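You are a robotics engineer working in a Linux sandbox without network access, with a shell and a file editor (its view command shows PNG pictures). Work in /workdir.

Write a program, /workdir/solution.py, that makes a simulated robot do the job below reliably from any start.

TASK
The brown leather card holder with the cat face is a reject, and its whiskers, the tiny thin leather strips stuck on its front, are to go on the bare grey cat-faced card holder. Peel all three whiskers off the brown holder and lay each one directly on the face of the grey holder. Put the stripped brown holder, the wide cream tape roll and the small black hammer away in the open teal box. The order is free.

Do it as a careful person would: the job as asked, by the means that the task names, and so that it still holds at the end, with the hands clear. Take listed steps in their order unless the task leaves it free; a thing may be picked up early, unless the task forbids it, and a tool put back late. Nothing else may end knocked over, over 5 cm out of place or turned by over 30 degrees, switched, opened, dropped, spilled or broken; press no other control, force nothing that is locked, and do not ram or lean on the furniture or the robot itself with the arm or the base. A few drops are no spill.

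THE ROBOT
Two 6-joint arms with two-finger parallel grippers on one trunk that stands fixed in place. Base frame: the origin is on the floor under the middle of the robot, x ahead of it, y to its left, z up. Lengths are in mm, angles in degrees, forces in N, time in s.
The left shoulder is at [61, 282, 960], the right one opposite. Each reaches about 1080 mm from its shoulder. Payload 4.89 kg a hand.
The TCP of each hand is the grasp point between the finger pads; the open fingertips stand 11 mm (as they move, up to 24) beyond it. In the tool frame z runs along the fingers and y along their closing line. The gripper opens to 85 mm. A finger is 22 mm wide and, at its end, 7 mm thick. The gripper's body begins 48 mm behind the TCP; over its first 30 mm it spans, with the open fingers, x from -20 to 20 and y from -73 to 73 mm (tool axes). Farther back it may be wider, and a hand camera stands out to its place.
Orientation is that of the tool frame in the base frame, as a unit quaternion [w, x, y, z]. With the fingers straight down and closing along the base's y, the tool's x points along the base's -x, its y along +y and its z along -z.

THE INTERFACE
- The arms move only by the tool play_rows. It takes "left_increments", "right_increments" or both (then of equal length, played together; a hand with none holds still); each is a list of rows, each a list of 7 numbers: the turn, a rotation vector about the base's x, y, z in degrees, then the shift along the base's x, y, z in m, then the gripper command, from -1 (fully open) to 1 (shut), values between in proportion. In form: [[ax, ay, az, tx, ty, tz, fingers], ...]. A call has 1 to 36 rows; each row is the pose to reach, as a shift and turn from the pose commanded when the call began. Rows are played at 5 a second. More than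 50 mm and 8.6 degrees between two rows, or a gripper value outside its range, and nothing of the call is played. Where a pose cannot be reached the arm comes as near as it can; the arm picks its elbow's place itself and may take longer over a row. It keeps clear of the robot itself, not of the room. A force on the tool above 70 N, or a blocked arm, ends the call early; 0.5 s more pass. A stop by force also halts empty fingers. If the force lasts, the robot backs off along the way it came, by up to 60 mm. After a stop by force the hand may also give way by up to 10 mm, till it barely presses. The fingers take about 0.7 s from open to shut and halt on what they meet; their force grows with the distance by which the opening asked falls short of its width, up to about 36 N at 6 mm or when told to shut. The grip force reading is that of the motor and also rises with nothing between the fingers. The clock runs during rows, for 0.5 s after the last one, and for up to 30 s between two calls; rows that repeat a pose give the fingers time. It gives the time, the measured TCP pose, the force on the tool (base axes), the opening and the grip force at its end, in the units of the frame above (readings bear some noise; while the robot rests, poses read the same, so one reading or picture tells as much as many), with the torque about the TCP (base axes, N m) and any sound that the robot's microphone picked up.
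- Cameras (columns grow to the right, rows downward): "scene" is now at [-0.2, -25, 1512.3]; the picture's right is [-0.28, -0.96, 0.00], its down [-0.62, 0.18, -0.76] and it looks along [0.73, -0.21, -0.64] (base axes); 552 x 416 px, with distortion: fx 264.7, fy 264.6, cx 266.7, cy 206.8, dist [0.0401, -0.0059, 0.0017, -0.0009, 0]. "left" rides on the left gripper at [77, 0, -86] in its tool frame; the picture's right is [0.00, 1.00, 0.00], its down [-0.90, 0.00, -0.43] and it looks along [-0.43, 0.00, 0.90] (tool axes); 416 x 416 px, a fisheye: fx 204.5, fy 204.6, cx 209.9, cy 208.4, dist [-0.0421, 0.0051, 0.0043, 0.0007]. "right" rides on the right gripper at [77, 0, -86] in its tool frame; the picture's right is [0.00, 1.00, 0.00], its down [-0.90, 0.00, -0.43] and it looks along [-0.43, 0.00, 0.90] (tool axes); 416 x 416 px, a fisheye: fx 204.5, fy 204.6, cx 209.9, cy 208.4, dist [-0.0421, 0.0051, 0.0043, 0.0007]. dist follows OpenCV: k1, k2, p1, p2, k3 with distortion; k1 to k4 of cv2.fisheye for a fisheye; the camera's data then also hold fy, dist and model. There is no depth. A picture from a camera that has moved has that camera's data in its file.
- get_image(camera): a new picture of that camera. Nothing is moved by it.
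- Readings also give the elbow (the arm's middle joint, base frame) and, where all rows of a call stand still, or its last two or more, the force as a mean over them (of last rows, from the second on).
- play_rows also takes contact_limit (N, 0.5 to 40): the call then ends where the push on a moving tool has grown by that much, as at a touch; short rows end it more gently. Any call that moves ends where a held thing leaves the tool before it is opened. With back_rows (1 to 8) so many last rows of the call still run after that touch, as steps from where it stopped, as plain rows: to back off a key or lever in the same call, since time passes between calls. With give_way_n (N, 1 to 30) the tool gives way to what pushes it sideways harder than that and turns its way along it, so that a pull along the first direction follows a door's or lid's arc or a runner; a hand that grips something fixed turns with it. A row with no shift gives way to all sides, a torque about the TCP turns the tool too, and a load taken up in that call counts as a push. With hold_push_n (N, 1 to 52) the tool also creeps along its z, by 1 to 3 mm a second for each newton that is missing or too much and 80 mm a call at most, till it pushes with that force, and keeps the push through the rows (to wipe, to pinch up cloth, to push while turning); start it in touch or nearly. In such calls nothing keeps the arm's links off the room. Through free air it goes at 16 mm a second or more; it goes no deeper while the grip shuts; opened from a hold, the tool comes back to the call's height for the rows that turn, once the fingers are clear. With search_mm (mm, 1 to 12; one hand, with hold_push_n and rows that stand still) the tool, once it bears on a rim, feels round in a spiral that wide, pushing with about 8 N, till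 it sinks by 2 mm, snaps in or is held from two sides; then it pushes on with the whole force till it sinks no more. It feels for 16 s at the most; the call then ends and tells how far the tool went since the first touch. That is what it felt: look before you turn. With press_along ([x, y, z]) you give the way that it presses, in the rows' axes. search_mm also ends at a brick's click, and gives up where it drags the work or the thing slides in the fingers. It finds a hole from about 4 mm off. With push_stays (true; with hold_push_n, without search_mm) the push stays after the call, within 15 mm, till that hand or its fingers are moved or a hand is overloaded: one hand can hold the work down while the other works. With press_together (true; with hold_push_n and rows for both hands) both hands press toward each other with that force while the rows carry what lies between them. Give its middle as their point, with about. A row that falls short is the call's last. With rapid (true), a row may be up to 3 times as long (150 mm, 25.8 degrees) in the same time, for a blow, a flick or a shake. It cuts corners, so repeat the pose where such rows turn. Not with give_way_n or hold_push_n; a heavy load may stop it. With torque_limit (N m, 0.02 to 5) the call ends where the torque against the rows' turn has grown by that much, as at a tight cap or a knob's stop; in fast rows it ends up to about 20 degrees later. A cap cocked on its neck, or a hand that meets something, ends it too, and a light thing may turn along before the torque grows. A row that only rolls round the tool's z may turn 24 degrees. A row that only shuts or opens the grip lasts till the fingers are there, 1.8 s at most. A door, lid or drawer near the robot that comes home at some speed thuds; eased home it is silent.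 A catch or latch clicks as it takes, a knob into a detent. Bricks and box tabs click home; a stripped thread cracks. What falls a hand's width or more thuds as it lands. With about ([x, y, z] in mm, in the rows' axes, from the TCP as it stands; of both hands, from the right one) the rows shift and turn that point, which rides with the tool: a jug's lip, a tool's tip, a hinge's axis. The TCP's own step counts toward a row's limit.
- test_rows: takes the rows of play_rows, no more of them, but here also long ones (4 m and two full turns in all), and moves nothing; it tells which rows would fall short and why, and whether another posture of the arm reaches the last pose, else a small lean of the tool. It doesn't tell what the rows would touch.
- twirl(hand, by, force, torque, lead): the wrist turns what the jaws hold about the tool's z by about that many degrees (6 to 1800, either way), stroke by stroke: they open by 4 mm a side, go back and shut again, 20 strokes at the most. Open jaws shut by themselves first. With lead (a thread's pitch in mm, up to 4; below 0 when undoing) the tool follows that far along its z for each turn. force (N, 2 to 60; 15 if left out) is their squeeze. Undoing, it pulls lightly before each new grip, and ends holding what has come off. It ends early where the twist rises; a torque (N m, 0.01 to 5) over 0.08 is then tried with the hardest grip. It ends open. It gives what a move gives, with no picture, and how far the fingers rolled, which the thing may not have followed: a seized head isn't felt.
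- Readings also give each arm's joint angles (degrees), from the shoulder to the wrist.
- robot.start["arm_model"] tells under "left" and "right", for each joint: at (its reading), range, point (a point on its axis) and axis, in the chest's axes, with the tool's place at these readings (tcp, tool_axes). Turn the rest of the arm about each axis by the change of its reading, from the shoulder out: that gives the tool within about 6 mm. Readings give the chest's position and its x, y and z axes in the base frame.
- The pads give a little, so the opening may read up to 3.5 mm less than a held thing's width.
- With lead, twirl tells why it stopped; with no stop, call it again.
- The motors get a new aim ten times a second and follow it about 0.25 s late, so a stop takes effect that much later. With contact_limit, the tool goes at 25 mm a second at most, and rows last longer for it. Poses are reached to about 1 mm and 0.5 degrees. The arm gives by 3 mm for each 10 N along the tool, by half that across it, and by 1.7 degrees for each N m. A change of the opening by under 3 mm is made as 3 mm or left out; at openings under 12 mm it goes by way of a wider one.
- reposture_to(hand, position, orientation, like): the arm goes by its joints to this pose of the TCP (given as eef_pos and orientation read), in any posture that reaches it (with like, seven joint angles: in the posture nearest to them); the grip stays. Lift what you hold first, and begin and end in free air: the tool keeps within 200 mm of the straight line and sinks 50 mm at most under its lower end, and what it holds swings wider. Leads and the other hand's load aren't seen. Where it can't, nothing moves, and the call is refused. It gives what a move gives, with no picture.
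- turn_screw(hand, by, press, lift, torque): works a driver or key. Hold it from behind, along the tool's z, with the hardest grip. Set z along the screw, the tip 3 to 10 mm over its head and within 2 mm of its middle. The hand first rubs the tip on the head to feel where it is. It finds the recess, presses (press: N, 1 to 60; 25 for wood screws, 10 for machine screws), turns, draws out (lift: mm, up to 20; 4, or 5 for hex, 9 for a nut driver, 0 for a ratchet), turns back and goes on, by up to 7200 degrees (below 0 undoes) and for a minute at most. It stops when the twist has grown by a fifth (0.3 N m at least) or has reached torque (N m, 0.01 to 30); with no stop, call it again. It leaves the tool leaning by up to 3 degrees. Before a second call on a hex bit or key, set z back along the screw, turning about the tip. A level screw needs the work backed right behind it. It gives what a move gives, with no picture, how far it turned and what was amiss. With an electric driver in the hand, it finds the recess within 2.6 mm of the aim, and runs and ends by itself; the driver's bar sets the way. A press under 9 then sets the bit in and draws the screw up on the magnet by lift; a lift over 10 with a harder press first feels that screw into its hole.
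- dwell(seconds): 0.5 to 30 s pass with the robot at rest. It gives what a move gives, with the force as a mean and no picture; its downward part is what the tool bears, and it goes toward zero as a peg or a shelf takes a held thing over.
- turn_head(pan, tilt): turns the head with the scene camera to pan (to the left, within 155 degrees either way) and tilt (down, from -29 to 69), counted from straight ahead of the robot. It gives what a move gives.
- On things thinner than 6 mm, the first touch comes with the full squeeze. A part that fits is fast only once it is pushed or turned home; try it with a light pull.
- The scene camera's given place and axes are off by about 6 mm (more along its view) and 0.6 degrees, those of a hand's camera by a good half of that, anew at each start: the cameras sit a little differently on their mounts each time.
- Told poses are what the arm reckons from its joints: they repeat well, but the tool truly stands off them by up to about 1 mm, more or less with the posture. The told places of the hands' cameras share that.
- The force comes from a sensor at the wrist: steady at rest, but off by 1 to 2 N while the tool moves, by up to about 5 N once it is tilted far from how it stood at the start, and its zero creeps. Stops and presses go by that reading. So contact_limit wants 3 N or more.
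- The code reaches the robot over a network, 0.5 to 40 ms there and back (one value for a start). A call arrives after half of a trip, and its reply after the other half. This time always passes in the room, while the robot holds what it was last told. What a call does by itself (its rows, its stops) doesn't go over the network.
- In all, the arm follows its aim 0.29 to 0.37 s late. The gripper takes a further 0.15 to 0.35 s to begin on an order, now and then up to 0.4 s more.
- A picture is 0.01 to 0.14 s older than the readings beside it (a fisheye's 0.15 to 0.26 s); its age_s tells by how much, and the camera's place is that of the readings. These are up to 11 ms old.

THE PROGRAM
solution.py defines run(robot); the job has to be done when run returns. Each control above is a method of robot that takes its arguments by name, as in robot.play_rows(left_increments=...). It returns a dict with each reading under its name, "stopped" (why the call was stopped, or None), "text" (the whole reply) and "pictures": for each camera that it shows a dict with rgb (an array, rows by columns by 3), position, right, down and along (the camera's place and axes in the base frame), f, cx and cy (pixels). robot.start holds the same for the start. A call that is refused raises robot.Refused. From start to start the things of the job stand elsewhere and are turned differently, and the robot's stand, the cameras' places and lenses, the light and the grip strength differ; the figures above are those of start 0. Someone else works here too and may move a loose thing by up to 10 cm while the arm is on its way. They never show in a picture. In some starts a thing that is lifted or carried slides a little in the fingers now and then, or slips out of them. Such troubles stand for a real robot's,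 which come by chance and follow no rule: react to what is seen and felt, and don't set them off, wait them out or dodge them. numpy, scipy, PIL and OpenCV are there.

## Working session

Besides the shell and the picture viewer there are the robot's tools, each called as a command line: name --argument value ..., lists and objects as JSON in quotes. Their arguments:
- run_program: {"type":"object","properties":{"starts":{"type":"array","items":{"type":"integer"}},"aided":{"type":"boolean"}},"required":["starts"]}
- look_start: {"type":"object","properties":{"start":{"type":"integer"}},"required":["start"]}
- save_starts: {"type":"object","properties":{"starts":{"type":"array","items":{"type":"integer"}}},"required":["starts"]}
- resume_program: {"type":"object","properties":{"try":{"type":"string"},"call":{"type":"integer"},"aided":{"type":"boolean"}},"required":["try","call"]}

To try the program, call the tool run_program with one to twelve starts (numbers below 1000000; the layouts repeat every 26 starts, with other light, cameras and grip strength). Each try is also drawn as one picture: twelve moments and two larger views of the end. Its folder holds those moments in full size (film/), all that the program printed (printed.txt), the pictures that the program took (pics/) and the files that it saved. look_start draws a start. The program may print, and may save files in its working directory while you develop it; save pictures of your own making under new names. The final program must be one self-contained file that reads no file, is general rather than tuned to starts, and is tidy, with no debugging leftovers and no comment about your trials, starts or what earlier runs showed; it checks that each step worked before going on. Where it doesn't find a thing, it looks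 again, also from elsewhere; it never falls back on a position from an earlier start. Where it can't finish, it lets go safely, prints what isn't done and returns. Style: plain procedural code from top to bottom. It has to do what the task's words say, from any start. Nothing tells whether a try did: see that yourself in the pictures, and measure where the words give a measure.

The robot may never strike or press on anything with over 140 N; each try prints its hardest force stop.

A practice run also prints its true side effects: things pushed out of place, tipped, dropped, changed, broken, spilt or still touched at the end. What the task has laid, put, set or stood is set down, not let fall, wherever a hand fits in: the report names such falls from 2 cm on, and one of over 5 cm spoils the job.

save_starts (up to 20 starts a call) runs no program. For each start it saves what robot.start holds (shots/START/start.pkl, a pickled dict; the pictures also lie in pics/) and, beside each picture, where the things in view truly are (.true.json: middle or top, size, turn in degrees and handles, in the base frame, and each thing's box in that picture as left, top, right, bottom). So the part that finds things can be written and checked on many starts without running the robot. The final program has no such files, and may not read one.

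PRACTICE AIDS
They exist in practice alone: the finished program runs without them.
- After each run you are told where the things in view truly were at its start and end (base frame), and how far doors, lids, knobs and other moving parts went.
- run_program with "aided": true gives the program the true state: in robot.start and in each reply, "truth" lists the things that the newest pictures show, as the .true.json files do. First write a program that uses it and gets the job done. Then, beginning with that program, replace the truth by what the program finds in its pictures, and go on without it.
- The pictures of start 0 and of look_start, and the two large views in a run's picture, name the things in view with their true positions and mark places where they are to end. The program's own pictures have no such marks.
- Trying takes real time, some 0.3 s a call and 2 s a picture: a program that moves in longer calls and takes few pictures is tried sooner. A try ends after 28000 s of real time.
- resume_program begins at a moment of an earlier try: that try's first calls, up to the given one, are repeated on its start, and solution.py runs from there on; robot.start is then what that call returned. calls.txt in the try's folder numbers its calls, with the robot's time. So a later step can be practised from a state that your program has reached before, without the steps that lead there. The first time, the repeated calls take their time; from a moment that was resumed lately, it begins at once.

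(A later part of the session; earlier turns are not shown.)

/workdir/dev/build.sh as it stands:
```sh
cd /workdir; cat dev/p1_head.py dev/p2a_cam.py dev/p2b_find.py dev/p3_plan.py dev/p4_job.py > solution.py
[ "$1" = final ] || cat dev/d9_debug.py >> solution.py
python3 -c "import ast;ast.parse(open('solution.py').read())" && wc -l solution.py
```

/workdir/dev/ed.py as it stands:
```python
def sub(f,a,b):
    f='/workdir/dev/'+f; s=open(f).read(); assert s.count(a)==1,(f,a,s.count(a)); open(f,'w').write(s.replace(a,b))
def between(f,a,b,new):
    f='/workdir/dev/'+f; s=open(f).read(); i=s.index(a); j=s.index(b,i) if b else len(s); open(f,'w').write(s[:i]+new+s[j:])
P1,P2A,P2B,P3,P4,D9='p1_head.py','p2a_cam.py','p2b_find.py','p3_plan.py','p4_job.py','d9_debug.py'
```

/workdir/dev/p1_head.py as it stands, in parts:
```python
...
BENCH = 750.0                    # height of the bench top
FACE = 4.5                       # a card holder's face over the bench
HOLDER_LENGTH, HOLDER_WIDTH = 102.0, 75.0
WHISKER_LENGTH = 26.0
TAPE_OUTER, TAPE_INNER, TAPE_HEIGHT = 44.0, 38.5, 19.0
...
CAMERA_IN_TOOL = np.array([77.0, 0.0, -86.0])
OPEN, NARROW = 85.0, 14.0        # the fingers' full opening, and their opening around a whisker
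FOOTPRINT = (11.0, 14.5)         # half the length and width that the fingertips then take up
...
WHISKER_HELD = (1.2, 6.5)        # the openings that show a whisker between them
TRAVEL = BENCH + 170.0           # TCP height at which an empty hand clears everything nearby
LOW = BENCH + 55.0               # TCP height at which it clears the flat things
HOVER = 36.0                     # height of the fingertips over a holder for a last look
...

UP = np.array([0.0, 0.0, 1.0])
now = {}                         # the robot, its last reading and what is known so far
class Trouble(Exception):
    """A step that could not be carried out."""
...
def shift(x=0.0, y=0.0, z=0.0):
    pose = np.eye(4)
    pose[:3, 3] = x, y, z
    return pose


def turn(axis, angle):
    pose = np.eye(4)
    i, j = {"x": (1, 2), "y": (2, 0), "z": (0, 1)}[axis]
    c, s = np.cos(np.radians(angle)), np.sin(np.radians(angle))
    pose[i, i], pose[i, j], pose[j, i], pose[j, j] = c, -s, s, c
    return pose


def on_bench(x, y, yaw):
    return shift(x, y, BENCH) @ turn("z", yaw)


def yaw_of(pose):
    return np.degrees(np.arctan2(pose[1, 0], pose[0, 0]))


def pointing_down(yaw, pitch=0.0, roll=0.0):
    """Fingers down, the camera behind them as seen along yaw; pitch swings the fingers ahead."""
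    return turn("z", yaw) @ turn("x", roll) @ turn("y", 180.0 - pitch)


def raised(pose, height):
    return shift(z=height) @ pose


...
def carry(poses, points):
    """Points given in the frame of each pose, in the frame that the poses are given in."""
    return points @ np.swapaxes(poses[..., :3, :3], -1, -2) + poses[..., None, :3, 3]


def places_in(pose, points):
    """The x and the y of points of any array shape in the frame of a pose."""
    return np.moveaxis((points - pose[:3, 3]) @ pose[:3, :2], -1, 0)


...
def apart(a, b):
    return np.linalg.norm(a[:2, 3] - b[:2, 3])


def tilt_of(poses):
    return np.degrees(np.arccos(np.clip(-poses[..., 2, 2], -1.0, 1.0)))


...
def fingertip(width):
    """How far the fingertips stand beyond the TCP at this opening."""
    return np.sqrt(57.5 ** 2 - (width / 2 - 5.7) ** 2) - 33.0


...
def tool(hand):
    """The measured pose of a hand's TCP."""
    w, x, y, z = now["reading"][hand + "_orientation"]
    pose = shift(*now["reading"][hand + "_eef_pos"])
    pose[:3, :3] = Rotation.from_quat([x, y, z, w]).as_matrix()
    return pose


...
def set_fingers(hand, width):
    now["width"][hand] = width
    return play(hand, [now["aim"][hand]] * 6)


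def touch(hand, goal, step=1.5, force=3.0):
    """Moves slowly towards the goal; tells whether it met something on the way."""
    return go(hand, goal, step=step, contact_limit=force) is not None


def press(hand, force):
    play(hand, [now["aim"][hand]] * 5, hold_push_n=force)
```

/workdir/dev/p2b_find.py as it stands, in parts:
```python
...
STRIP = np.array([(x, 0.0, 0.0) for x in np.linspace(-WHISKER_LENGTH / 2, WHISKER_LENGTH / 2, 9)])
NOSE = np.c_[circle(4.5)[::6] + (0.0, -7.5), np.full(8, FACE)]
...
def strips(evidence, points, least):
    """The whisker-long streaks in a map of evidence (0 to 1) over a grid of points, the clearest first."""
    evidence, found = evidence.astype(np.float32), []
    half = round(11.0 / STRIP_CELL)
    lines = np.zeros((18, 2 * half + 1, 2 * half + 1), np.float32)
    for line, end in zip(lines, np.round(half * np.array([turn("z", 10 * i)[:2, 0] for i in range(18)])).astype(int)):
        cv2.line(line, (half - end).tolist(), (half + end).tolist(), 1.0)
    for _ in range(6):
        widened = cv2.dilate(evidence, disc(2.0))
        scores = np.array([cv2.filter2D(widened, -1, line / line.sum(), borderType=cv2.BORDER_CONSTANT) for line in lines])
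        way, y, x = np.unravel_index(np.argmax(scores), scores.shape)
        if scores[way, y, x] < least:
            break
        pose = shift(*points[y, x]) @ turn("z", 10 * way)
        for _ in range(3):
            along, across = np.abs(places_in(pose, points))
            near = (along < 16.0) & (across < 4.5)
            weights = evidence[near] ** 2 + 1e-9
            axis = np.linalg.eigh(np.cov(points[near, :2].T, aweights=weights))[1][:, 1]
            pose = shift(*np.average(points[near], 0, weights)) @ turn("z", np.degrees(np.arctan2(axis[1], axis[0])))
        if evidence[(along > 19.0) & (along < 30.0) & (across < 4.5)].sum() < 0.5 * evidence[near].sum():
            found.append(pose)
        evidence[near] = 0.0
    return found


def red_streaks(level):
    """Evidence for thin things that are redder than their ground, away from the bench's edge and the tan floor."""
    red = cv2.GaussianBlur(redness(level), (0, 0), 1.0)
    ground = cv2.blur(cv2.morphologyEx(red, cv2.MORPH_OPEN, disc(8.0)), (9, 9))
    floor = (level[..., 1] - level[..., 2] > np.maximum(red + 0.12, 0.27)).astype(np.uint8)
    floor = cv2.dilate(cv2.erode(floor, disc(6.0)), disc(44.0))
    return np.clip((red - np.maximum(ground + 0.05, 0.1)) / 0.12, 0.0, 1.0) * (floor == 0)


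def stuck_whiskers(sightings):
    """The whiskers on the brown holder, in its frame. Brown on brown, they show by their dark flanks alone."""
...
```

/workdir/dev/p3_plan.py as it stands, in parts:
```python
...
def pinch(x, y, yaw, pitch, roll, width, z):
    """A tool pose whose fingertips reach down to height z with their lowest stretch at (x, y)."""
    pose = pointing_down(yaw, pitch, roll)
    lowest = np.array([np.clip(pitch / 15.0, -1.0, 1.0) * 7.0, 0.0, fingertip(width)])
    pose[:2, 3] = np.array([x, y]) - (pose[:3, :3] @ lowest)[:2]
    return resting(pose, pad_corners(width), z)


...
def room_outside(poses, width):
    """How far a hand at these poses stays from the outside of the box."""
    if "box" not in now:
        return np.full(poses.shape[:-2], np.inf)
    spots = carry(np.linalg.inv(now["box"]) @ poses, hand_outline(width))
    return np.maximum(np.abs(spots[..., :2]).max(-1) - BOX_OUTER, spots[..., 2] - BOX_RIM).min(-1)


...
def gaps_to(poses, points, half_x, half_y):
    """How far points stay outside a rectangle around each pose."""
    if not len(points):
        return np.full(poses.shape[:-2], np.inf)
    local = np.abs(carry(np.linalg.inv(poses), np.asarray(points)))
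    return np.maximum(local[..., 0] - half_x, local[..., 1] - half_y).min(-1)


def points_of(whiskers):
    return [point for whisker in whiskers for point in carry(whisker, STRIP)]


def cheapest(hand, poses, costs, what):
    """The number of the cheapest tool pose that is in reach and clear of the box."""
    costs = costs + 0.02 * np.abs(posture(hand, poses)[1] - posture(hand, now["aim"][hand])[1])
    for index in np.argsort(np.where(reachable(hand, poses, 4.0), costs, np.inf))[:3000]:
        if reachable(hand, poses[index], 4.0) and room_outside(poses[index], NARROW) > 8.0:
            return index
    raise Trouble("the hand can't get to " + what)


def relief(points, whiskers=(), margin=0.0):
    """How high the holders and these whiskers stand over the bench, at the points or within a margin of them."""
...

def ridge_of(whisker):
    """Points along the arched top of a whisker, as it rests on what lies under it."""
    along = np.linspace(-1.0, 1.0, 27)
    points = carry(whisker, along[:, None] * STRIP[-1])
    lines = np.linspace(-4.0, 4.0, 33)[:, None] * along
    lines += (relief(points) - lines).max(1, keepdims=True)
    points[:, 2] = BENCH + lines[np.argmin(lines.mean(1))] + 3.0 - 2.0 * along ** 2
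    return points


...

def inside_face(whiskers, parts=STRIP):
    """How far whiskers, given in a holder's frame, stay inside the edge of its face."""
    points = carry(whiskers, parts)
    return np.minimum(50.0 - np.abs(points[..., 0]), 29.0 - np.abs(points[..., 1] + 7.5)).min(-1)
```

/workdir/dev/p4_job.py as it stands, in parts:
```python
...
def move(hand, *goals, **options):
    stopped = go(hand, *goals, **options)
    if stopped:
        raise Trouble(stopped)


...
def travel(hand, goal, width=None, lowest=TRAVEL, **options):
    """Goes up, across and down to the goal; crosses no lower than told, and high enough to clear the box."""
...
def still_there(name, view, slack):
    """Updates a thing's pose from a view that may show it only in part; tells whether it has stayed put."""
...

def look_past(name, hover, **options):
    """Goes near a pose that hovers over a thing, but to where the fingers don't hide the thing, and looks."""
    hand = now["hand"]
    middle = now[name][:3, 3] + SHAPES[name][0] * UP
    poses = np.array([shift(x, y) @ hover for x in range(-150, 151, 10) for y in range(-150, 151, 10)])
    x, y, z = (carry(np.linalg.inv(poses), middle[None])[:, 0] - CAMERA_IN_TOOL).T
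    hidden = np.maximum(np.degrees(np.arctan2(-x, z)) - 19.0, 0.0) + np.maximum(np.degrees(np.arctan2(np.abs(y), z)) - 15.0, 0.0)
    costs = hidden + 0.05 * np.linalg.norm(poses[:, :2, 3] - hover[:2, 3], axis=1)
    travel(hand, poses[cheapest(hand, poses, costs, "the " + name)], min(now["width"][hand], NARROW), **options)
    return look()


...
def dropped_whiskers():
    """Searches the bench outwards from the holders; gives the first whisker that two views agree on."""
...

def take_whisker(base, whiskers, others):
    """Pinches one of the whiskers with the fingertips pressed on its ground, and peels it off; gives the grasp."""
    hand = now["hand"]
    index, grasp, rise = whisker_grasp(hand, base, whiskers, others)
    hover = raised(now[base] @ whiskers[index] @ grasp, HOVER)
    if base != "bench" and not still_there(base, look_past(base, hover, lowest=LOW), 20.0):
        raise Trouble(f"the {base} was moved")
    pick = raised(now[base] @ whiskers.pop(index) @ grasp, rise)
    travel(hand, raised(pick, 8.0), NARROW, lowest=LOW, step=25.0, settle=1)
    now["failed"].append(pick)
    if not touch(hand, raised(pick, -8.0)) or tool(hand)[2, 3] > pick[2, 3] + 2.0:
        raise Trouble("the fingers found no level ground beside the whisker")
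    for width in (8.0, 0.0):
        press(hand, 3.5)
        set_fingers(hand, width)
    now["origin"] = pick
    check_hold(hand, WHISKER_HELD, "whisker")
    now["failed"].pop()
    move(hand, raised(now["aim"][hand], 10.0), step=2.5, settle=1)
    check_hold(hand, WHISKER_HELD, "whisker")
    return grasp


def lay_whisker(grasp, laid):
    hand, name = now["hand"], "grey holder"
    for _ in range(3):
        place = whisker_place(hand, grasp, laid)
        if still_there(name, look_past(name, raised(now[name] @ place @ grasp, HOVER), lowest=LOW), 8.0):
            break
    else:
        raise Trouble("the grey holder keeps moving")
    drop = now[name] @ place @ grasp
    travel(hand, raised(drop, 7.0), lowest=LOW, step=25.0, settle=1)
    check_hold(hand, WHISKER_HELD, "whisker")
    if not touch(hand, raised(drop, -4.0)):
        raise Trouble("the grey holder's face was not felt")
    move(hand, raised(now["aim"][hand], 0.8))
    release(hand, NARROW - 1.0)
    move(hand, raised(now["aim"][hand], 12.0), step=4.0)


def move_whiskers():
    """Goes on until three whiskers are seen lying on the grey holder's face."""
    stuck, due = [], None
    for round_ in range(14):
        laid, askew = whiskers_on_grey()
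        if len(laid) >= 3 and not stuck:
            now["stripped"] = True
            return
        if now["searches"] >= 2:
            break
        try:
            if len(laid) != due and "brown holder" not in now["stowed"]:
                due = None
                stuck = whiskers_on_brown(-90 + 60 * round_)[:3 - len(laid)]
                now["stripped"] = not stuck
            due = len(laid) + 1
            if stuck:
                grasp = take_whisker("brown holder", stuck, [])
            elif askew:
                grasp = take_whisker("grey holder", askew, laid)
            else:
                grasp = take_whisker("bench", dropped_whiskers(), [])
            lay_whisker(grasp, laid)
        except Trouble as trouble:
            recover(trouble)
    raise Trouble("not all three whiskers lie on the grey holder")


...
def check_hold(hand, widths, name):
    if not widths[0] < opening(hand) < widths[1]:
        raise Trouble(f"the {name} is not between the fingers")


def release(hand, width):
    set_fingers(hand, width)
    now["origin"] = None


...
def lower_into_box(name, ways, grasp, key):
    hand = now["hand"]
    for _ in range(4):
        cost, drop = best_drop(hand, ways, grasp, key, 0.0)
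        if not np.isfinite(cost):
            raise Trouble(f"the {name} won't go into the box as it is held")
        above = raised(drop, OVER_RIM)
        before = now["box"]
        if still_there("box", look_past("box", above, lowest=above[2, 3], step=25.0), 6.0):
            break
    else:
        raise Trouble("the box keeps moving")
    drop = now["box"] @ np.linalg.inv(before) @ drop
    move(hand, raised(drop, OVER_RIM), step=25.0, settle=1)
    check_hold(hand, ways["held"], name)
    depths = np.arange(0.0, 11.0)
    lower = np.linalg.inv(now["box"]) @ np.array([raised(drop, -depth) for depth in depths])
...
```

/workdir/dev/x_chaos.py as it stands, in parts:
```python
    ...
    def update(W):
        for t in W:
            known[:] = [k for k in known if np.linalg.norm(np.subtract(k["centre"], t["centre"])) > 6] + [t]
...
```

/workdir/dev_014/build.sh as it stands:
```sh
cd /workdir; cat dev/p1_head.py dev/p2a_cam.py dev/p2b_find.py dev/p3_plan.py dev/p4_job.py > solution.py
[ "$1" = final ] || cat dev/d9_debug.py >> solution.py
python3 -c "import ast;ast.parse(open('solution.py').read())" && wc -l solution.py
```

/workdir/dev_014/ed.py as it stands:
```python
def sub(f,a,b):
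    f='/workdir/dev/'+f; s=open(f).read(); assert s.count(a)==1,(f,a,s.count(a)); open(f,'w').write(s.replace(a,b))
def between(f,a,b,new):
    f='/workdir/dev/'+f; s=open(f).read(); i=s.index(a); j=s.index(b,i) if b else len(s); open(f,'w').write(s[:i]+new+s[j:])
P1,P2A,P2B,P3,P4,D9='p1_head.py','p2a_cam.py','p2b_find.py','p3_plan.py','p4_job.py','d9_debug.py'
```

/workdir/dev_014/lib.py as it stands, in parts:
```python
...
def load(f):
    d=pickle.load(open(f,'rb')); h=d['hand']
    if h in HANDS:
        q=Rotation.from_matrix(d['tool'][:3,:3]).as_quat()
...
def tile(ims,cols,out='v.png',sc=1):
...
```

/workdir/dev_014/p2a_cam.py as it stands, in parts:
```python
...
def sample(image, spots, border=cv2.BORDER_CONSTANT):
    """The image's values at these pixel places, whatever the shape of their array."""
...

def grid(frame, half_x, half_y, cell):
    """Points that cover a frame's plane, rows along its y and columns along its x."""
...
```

```bash
cd /workdir && cat > /tmp/e.py <<'EOF'
exec(open('dev/ed.py').read())
between(P1,"OPEN, NARROW = 85.0","TRAVEL = BENCH",'''OPEN = 85.0                      # the fingers' full opening
''')
sub(P1,"HOLDER_LENGTH, HOLDER_WIDTH = 102.0, 75.0\n","")
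sub(P1,'''UP = np.array([0.0, 0.0, 1.0])''','''# Two ways to pinch a whisker: the opening on the way down, and the openings that show the whisker held.
BY_ENDS = dict(wide=36.0, held=(23.5, 29.0))
BY_SIDES = dict(wide=14.0, held=(1.2, 6.5))

UP = np.array([0.0, 0.0, 1.0])''')
sub(P3,'''def cheapest(hand, poses, costs, what):''','''def cheapest(hand, poses, costs, width, what):''')
sub(P3,'''room_outside(poses[index], NARROW) > 8.0''','''room_outside(poses[index], width) > 8.0''')
between(P3,"def ridge_of(","def inside_face(",'''def underside(whisker):
    """Points along a whisker, at the heights at which it rests on what lies under it."""
    along = np.linspace(-1.0, 1.0, 27)
    points = carry(whisker, along[:, None] * STRIP[-1])
    lines = np.linspace(-4.0, 4.0, 33)[:, None] * along
    lines += (relief(points) - lines).max(1, keepdims=True)
    points[:, 2] = BENCH + lines[np.argmin(lines.mean(1))]
    return points


def rise_to_rest(poses, grip, whiskers, margin):
    """How far each tool pose must be raised for the fingertips to stay on top of all that they sweep over."""
    across = np.linspace(np.mean(grip["held"]) / 2, grip["wide"] / 2 + 7.5, 5)
    soles = carry(poses, np.array([(x, side * y, fingertip(grip["wide"]))
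                                   for x in np.linspace(-11.0, 11.0, 12) for y in across for side in (1, -1)]))
    return (BENCH + relief(soles, whiskers, margin) - soles[..., 2]).max(1)


def pinches(grip):
    """The grasps of one kind in a whisker's frame, and their costs on level ground.

    A whisker is curved and may roll out of a pinch across it, most of all where the pads span all of it.
    """
    if grip is BY_ENDS:
        shapes = [(0.0, y, yaw, roll, 0.04 * y * y + 0.5 * abs(roll))
                  for y in range(-8, 9) for yaw in (90, -90) for roll in range(-6, 7, 3)]
    else:
        shapes = [(x, 0.0, yaw, 0.0, 9.0 + 0.12 * (abs(x) - 9.0) ** 2) for x in range(-16, 17) for yaw in (0, 180)]
    return (np.array([pinch(x, y, yaw, 0.0, roll, grip["wide"], 0.0) for x, y, yaw, roll, _ in shapes]),
            np.array([shape[-1] for shape in shapes]))


def whisker_grasp(hand, base, whiskers, others):
    """The whisker that is best taken first, the kind of pinch, the grasp, and how much higher the fingers will land.

    The pads have to reach down to the whisker's underside, without treading on another whisker.
    """
    placed = [now[base] @ whisker for whisker in whiskers + others]
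    options, poses, costs = [], [], []
    for index, grip in itertools.product(range(len(whiskers)), (BY_ENDS, BY_SIDES)):
        grasps, cost = pinches(grip)
        picks, crowd = placed[index] @ grasps, placed[:index] + placed[index + 1:]
        x, _, z = np.moveaxis(carry(np.linalg.inv(picks), underside(placed[index])), -1, 0)
        short = np.where(np.abs(x) < 10.5, z, -np.inf).max(1) - fingertip(grip["wide"])
        for margin, weight in ((0.3, 8.0), (1.5, 2.0), (3.0, 0.7)):
            cost += weight * np.maximum(short + rise_to_rest(picks, grip, crowd, margin) - 0.6 * (grip is BY_ENDS), 0.0)
        for failed in now["failed"]:
            alike = np.abs(picks[:, :3, 1] @ failed[:3, 1])
            cost += alike * np.maximum(12.0 - 0.6 * np.linalg.norm(picks[:, :2, 3] - failed[:2, 3], axis=1), 0.0)
        options += [(index, grip, grasp, rise) for grasp, rise in zip(grasps, rise_to_rest(picks, grip, [], 1.5))]
        poses, costs = poses + list(picks), costs + list(cost)
    best = cheapest(hand, np.array(poses), np.array(costs), BY_ENDS["wide"], "a whisker")
    now["cost"] = costs[best]
    return options[best]


def whisker_place(hand, grip, grasp, laid):
    """Where on the grey holder's face the held whisker goes: beside the nose, and clear of those laid before."""
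    x, y, yaw = np.reshape(np.meshgrid(np.arange(-33, 34, 6), np.arange(-26, 11, 3), np.arange(0, 360, 15)), (3, -1))
    places = np.tile(np.eye(4), (len(x), 1, 1))
    places[:, :3, :3] = Rotation.from_rotvec(yaw[:, None] * UP, degrees=True).as_matrix()
    places[:, :3, 3] = np.c_[x, y, np.full(len(x), FACE)]
    drops, crowd = now["grey holder"] @ places @ grasp, [now["grey holder"] @ whisker for whisker in laid]
    costs = np.min([np.hypot(x - a, y - b) for a, b in ((-27, 1), (-27, -20), (27, -8))], 0) + 0.3 * np.abs((yaw + 90) % 180 - 90)
    costs += 4.0 * (rise_to_rest(drops, grip, crowd, 0.5) + rise_to_rest(drops, grip, crowd, 3.0))
    costs += 4.0 * np.maximum(5.0 - gaps_to(places, points_of(laid) + list(NOSE), WHISKER_LENGTH / 2, 2.5), 0.0)
    costs += 10.0 * np.maximum(6.0 - inside_face(places), 0.0)
    return places[cheapest(hand, drops, costs, grip["wide"], "the grey holder's face")]


''')
sub(P3,'''def inside_face(whiskers, parts=STRIP):''','''def inside_face(whiskers):''')
sub(P3,'''carry(whiskers, parts)''','''carry(whiskers, STRIP)''')
sub(P4,'''def look_past(name, hover, **options):''','''def look_past(name, hover, width, **options):''')
sub(P4,'''    travel(hand, poses[cheapest(hand, poses, costs, "the " + name)], min(now["width"][hand], NARROW), **options)''',
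'''    travel(hand, poses[cheapest(hand, poses, costs, BY_ENDS["wide"], "the " + name)], width, **options)''')
sub(P4,'''look_past("box", above, lowest''','''look_past("box", above, None, lowest''')
between(P4,"def take_whisker(","def move_whiskers(",'''def take_whisker(base, whiskers, others):
    """Pinches one of the whiskers with the fingertips on its ground, and peels it off; gives the way it is held."""
    hand = now["hand"]
    index, grip, grasp, rise = whisker_grasp(hand, base, whiskers, others)
    hover = raised(now[base] @ whiskers[index] @ grasp, HOVER)
    if base != "bench" and not still_there(base, look_past(base, hover, grip["wide"], lowest=LOW), 20.0):
        raise Trouble(f"the {base} was moved")
    pick = raised(now[base] @ whiskers.pop(index) @ grasp, rise)
    travel(hand, raised(pick, 7.0), grip["wide"], lowest=LOW, step=25.0, settle=1)
    now["failed"].append(pick)
    if not touch(hand, raised(pick, -9.0)) or tool(hand)[2, 3] > pick[2, 3] + 2.5:
        raise Trouble("the fingers found no level ground beside the whisker")
    if grip is BY_ENDS:
        move(hand, raised(now["aim"][hand], fingertip(WHISKER_LENGTH) - fingertip(grip["wide"])))
        set_fingers(hand, WHISKER_LENGTH - 5.0)
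    else:
        for width in (8.0, 0.0):
            press(hand, 3.5)
            set_fingers(hand, width)
    now["origin"] = pick
    check_hold(hand, grip["held"], "whisker")
    now["failed"].pop()
    move(hand, raised(now["aim"][hand], 10.0), step=2.5, settle=1)
    check_hold(hand, grip["held"], "whisker")
    return grip, grasp


def lay_whisker(grip, grasp, laid):
    hand, name = now["hand"], "grey holder"
    for _ in range(3):
        place = whisker_place(hand, grip, grasp, laid)
        if still_there(name, look_past(name, raised(now[name] @ place @ grasp, HOVER), None, lowest=LOW), 8.0):
            break
    else:
        raise Trouble("the grey holder keeps moving")
    drop = now[name] @ place @ grasp
    travel(hand, raised(drop, 7.0), lowest=LOW, step=25.0, settle=1)
    check_hold(hand, grip["held"], "whisker")
    if not touch(hand, raised(drop, -4.0)):
        raise Trouble("the grey holder's face was not felt")
    move(hand, raised(now["aim"][hand], 0.8))
    release(hand, grip["wide"] - 1.0)
    move(hand, raised(now["aim"][hand], 12.0), step=4.0)


''')
sub(P4,'''                grasp = take_whisker("brown holder", stuck, [])
            elif askew:
                grasp = take_whisker("grey holder", askew, laid)
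            else:
                grasp = take_whisker("bench", dropped_whiskers(), [])
            lay_whisker(grasp, laid)''','''                hold = take_whisker("brown holder", stuck, [])
            elif askew:
                hold = take_whisker("grey holder", askew, laid)
            else:
                hold = take_whisker("bench", dropped_whiskers(), [])
            lay_whisker(*hold, laid)''')
EOF
python3 /tmp/e.py && grep -n "NARROW\|FOOTPRINT\|LEAN\|WHISKER_HELD" dev/p*.py
cat > dev/t_plan.py <<'EOF'
exec(open('/workdir/dev/lib.py').read())
now.update({"brown holder":on_bench(609,114,-45),"grey holder":on_bench(720,-13,-59),"box":on_bench(873,25,-45),"stowed":[],"failed":[],"bench":shift(z=BENCH),"aim":{"right":shift(600,50,900)@pointing_down(0)}})
def W(x,y,a,z=FACE): return shift(x,y,z)@turn('z',a)
def show(ws):
    t=time.time(); i,grip,g,r=whisker_grasp('right','brown holder',ws,[])
    tip=(g@shift(0,0,fingertip(grip['wide'])))[:3,3]
    print(i,'E' if grip is BY_ENDS else 'S','tip',tip[:2].round(1),'tilt %.0f rise %.1f cost %.1f %.2fs'%(tilt_of(g),r,now['cost'],time.time()-t)); return i,grip,g
ws=[W(27,-18.5,48),W(-25.5,-17,22),W(-25.5,3,-22)]; laid=[]
while ws:
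    i,grip,g=show(ws); ws.pop(i); t=time.time(); laid.append(whisker_place('right',grip,g,laid)); print('  place',laid[-1][:2,3],yaw_of(laid[-1]).round(),'%.2f'%(time.time()-t))
for w in [W(-25,8,42),W(35,5,-59),W(20,3,-53),W(-35,5,65),W(3,4,72),W(1,1,140),W(6,-1,116),W(4,-3,119),W(0,-7,0),W(0,15,0),W(20,18,30),W(56,-10,90,0),W(60,-10,90,0),W(63,-10,90,0),W(58,-10,45,0),W(52,-10,0),W(66,-10,0,0),W(48,-10,90),W(0,28,0,0)]:
    print(w[:2,3],int(yaw_of(w)),end=' '); show([w])
EOF
python3 dev/t_plan.py
```

```text
0 E tip [0. 0.] tilt 0 rise -0.5 cost 0.0 0.28s
  place [-27. -20.] 165.0 0.38
0 E tip [ 0. -7.] tilt 0 rise 0.5 cost 6.2 0.16s
  place [27. -8.] 0.0 0.33
0 E tip [ 0. -4.] tilt 0 rise 0.5 cost 5.3 0.08s
  place [-27.   7.] 0.0 0.36
[-25.   8.] 42 0 E tip [ 0. -5.] tilt 3 rise 0.1 cost 8.1 0.08s
[35.  5.] -59 0 E tip [ 0. -1.] tilt 3 rise 0.0 cost 8.0 0.08s
[20.  3.] -53 0 S tip [12.  0.] tilt 0 rise -0.2 cost 11.4 0.08s
[-35.   5.] 65 0 E tip [ 0. -1.] tilt 3 rise 0.0 cost 7.1 0.07s
[3. 4.] 72 0 S tip [-9.  0.] tilt 0 rise 0.5 cost 9.0 0.07s
[1. 1.] 140 0 E tip [0. 8.] tilt 0 rise 1.5 cost 16.2 0.08s
[ 6. -1.] 116 0 E tip [0. 2.] tilt 3 rise -0.3 cost 17.7 0.08s
[ 4. -3.] 119 0 E tip [0. 1.] tilt 3 rise -0.4 cost 17.2 0.08s
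[ 0. -7.] 0 0 E tip [0. 0.] tilt 0 rise -0.5 cost 0.0 0.08s
[ 0. 15.] 0 0 E tip [ 0. -8.] tilt 0 rise 1.2 cost 4.1 0.08s
[20. 18.] 29 0 E tip [ 0. -3.] tilt 3 rise 0.6 cost 11.7 0.08s
[ 56. -10.] 90 0 E tip [ 0. -8.] tilt 0 rise 0.0 cost 4.9 0.08s
[ 60. -10.] 90 0 E tip [ 0. -5.] tilt 0 rise 0.0 cost 1.0 0.08s
[ 63. -10.] 90 0 E tip [ 0. -3.] tilt 0 rise 0.0 cost 0.4 0.08s
[ 58. -10.] 45 0 E tip [0. 0.] tilt 6 rise 0.0 cost 10.2 0.08s
[ 52. -10.] 0 0 S tip [-12.   0.] tilt 0 rise -0.5 cost 10.1 0.08s
[ 66. -10.] 0 0 S tip [9. 0.] tilt 0 rise 0.0 cost 9.0 0.08s
[ 48. -10.] 90 0 E tip [ 0. -1.] tilt 0 rise -0.5 cost 0.0 0.08s
[ 0. 28.] 0 0 E tip [0. 7.] tilt 0 rise 0.0 cost 6.6 0.08s
```

```bash
cd /workdir && cat > dev/t_wh6.py <<'EOF'
exec(open('/workdir/dev/lib.py').read())
import matplotlib
EOF
python3 dev/t_wh6.py 2>&1 | tail -1; ls -la /tmp/brown_groups.pkl; cat dev/t_wh4.py; cat > dev/t_wh6.py <<'EOF'
exec(open('/workdir/dev/lib.py').read())
now['stowed']=[]
G=pickle.load(open('/tmp/brown_groups.pkl','rb')); keep={}
def strips(e,p,l): keep['e']=e.astype(np.float32); keep['p']=p; return []
rows={0:[],1:[],2:[]}
for run,n,S,mount,T in G:
    now['mount']=mount; stuck_whiskers(S); e,P=keep['e'],keep['p']
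    for p,tilt in T:
        k=[i for i,c in enumerate(((27,-18),(-25,-17),(-25,3))) if np.hypot(*(p[:2,3]-c))<3]
        if not k: continue
        if p[0,0]<0: p=p@turn('z',180)
        g=grid(p,24,6,0.5); im=sample(e,(g[...,:2]-P[0,0,:2])/0.5); rows[k[0]].append(im)
ims=[]
for k in rows:
    R=np.array(rows[k]); print(k,len(R)); print((R[:,9:16].mean(1).mean(0)[::2]*10).round().astype(int)); 
    ims.append(cv2.vconcat([np.pad((np.clip(r,0,1)*255).astype(np.uint8),1,constant_values=128) for r in R[:9]]))
tile(ims,3,sc=3)
EOF
timeout 300 python3 dev/t_wh6.py
```

```text
ModuleNotFoundError: No module named 'matplotlib'
-rw-r--r-- 1 agent agent 202551379 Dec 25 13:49 /tmp/brown_groups.pkl
exec(open('/workdir/dev/lib.py').read())
exec(open('/workdir/dev/p2b_find.py').read().replace('return strips(np.mean(streaks, 0), points, 0.68)','return np.mean(streaks, 0), points'))
now['stowed']=[]
out=[]
for run in sorted(sum((glob.glob('runs/'+a) for a in sys.argv[1:]),[])):
    F=sorted(glob.glob(f'{run}/*whiskers_on_brown.pkl'),key=lambda f:int(os.path.basename(f).split('_')[0]))
    groups=[]
    for f in F:
        n=int(os.path.basename(f).split('_')[0])
        if groups and n==groups[-1][-1][0]+1: groups[-1].append((n,f))
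        else: groups.append([(n,f)])
    for g in groups[:5]:
        S=[];T={}
        for n,f in g:
            v=load(f); dd=pickle.load(open(f,'rb')); now['mount']=dd['now']['mount']; S.append((v,fit_outline(v,'brown holder',dd['now']['brown holder'])[0]))
            H=truth(v,'brown')
            for t in v['truth'] or []:
                if 'whisker' in t['name'] and H is not None:
                    p=np.linalg.inv(H)@on_bench(*t['centre'][:2],t['yaw'])
                    if abs(p[0,3])<55 and abs(p[1,3])<40: T[tuple(t['centre'])]=(p,t['tilt'])
        if T: out.append((run,g[0][0],[({k:v[k] for k in ('level','clear','told','camera','fisheye','focal','middle','bend')},p) for v,p in S],dict(now['mount']),list(T.values())))
pickle.dump(out,open('/tmp/brown_groups.pkl','wb')); print(len(out))
0 21
[0 0 0 0 0 0 0 0 1 3 5 6 7 8 9 9 9 9 9 9 8 8 8 8 8 8 8 8 8 8 8 8 8 9 9 9 9 8 7 5 3 2 1 1 1 1 1 1 1]
1 23
[0 0 0 0 0 1 1 3 4 6 8 9 9 8 8 7 7 7 7 7 7 7 7 7 7 7 7 7 7 7 7 7 8 8 8 8 7 5 4 2 1 1 1 1 1 3 6 6 6]
2 24
[0 0 0 0 1 1 1 2 2 3 5 7 7 7 7 7 7 7 7 6 6 6 6 6 6 5 6 6 6 6 6 6 8 8 8 8 8 7 6 5 3 2 1 1 1 4 6 7 7]
```

View /workdir/v.png

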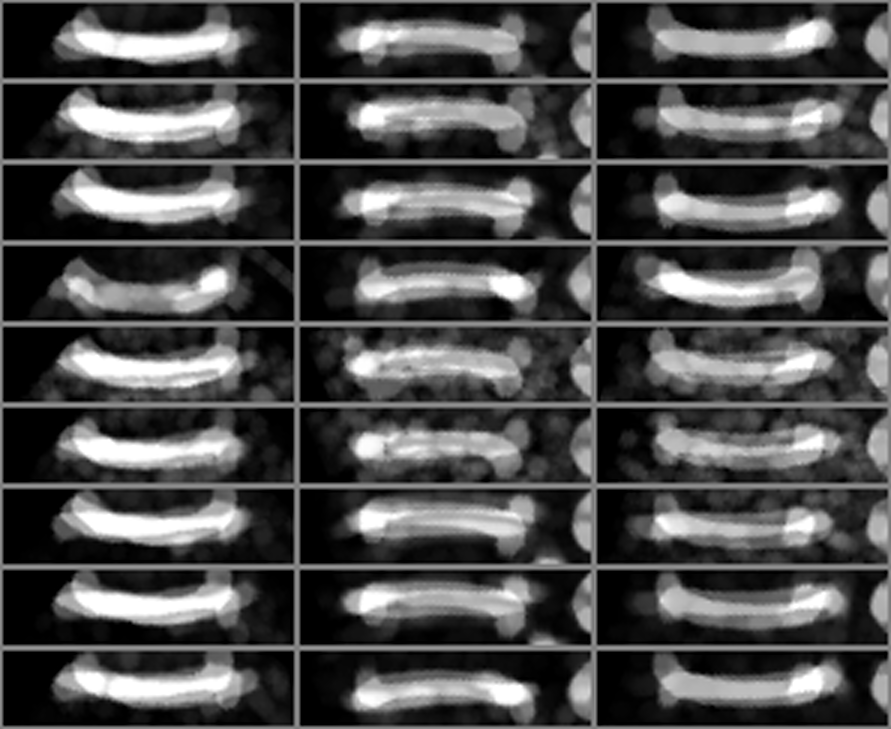

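```bash
cd /workdir && cat > dev/t_wh7.py <<'EOF'
exec(open('/workdir/dev/lib.py').read())
now['stowed']=[]
if not os.path.exists('/tmp/ev.pkl'):
    G=pickle.load(open('/tmp/brown_groups.pkl','rb')); keep={}; _s=strips; out=[]
    def strips(e,p,l): keep['e']=e.astype(np.float32); keep['p']=p; return []
    for run,n,S,mount,T in G:
        now['mount']=mount; stuck_whiskers(S); out.append((run,n,keep['e'],keep['p'],T,len(S)))
    pickle.dump(out,open('/tmp/ev.pkl','wb')); strips=_s
D=pickle.load(open('/tmp/ev.pkl','rb'))
src=open('/workdir/dev/p2b_find.py').read(); src=src[src.index('def strips'):src.index('def red_streaks')]
def test(label,s):
    g=dict(globals()); exec(s,g); E=[]; miss=extra=0
    for run,n,e,P,T,k in D:
        W=g['strips'](e.copy(),P,0.68)
        for p,tilt in T:
            w=min(W,key=lambda w:apart(w,p),default=None)
            if w is None or apart(w,p)>9: miss+=1; continue
            d=np.linalg.inv(p)@w; E.append((d[0,3],d[1,3],(yaw_of(d)+90)%180-90))
        extra+=sum(min(apart(w,p) for p,_ in T)>9 for w in W)
    E=np.array(E); print(label,len(E),'miss',miss,'extra',extra,'rms',np.sqrt((E**2).mean(0)),'p95',np.percentile(np.abs(E),95,axis=0),'max',np.abs(E).max(0))
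test('base',src)
for cap,al,ac in ((0.5,16,4.5),(0.5,17.5,3.5),(0.4,17.5,3.0),(0.4,18.5,3.0),(0.3,18,3.0),(0.55,18,3.0)):
    test(f'{cap} {al} {ac}',src.replace('evidence[near] ** 2','np.minimum(evidence[near], %f) ** 3'%cap).replace('(along < 16.0) & (across < 4.5)',f'(along < {al}) & (across < {ac})').replace('range(3)','range(5)').replace('evidence[near] = 0.0','evidence[(along < 17.0) & (across < 4.5)] = 0.0'))
EOF
timeout 500 python3 dev/t_wh7.py
```

```text
base 75 miss 2 extra 0 rms [1.79 0.62 1.19] p95 [3.59 1.15 2.1 ] max [3.87 1.36 3.84]
0.5 16 4.5 75 miss 2 extra 0 rms [1.13 0.59 1.13] p95 [1.94 1.13 1.78] max [2.94 1.48 4.35]
0.5 17.5 3.5 75 miss 2 extra 0 rms [1.14 0.65 1.17] p95 [1.88 1.2  1.91] max [2.6  1.64 3.91]
0.4 17.5 3.0 75 miss 2 extra 0 rms [1.19 0.67 1.64] p95 [2.01 1.21 3.44] max [2.28 1.77 5.78]
0.4 18.5 3.0 75 miss 2 extra 0 rms [1.17 0.67 1.62] p95 [2.   1.21 3.65] max [2.28 1.77 6.  ]
0.3 18 3.0 75 miss 2 extra 0 rms [1.2  0.67 2.25] p95 [2.08 1.22 5.26] max [2.56 1.76 7.69]
0.55 18 3.0 75 miss 2 extra 0 rms [1.18 0.68 1.15] p95 [2.04 1.29 1.85] max [2.53 1.7  3.62]
```

```bash
cd /workdir && cat > /tmp/e.py <<'EOF'
exec(open('dev/ed.py').read())
sub(P2B,'''        for _ in range(3):
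            along, across = np.abs(places_in(pose, points))
            near = (along < 16.0) & (across < 4.5)
            weights = evidence[near] ** 2 + 1e-9
''','''        for _ in range(5):
            along, across = np.abs(places_in(pose, points))
            near = (along < 17.5) & (across < 3.5)
            weights = np.minimum(evidence[near], 0.5) ** 3 + 1e-9
''')
sub(P2B,'''(along > 19.0) & (along < 30.0) & (across < 4.5)].sum() < 0.5 * evidence[near].sum():''','''(along > 19.0) & (along < 30.0) & (across < 3.5)].sum() < 0.5 * evidence[near].sum():''')
sub(P2B,'''        evidence[near] = 0.0''','''        evidence[(along < 17.5) & (across < 4.5)] = 0.0''')
EOF
python3 /tmp/e.py && sh dev/build.sh
```

```text
1311 solution.py
```

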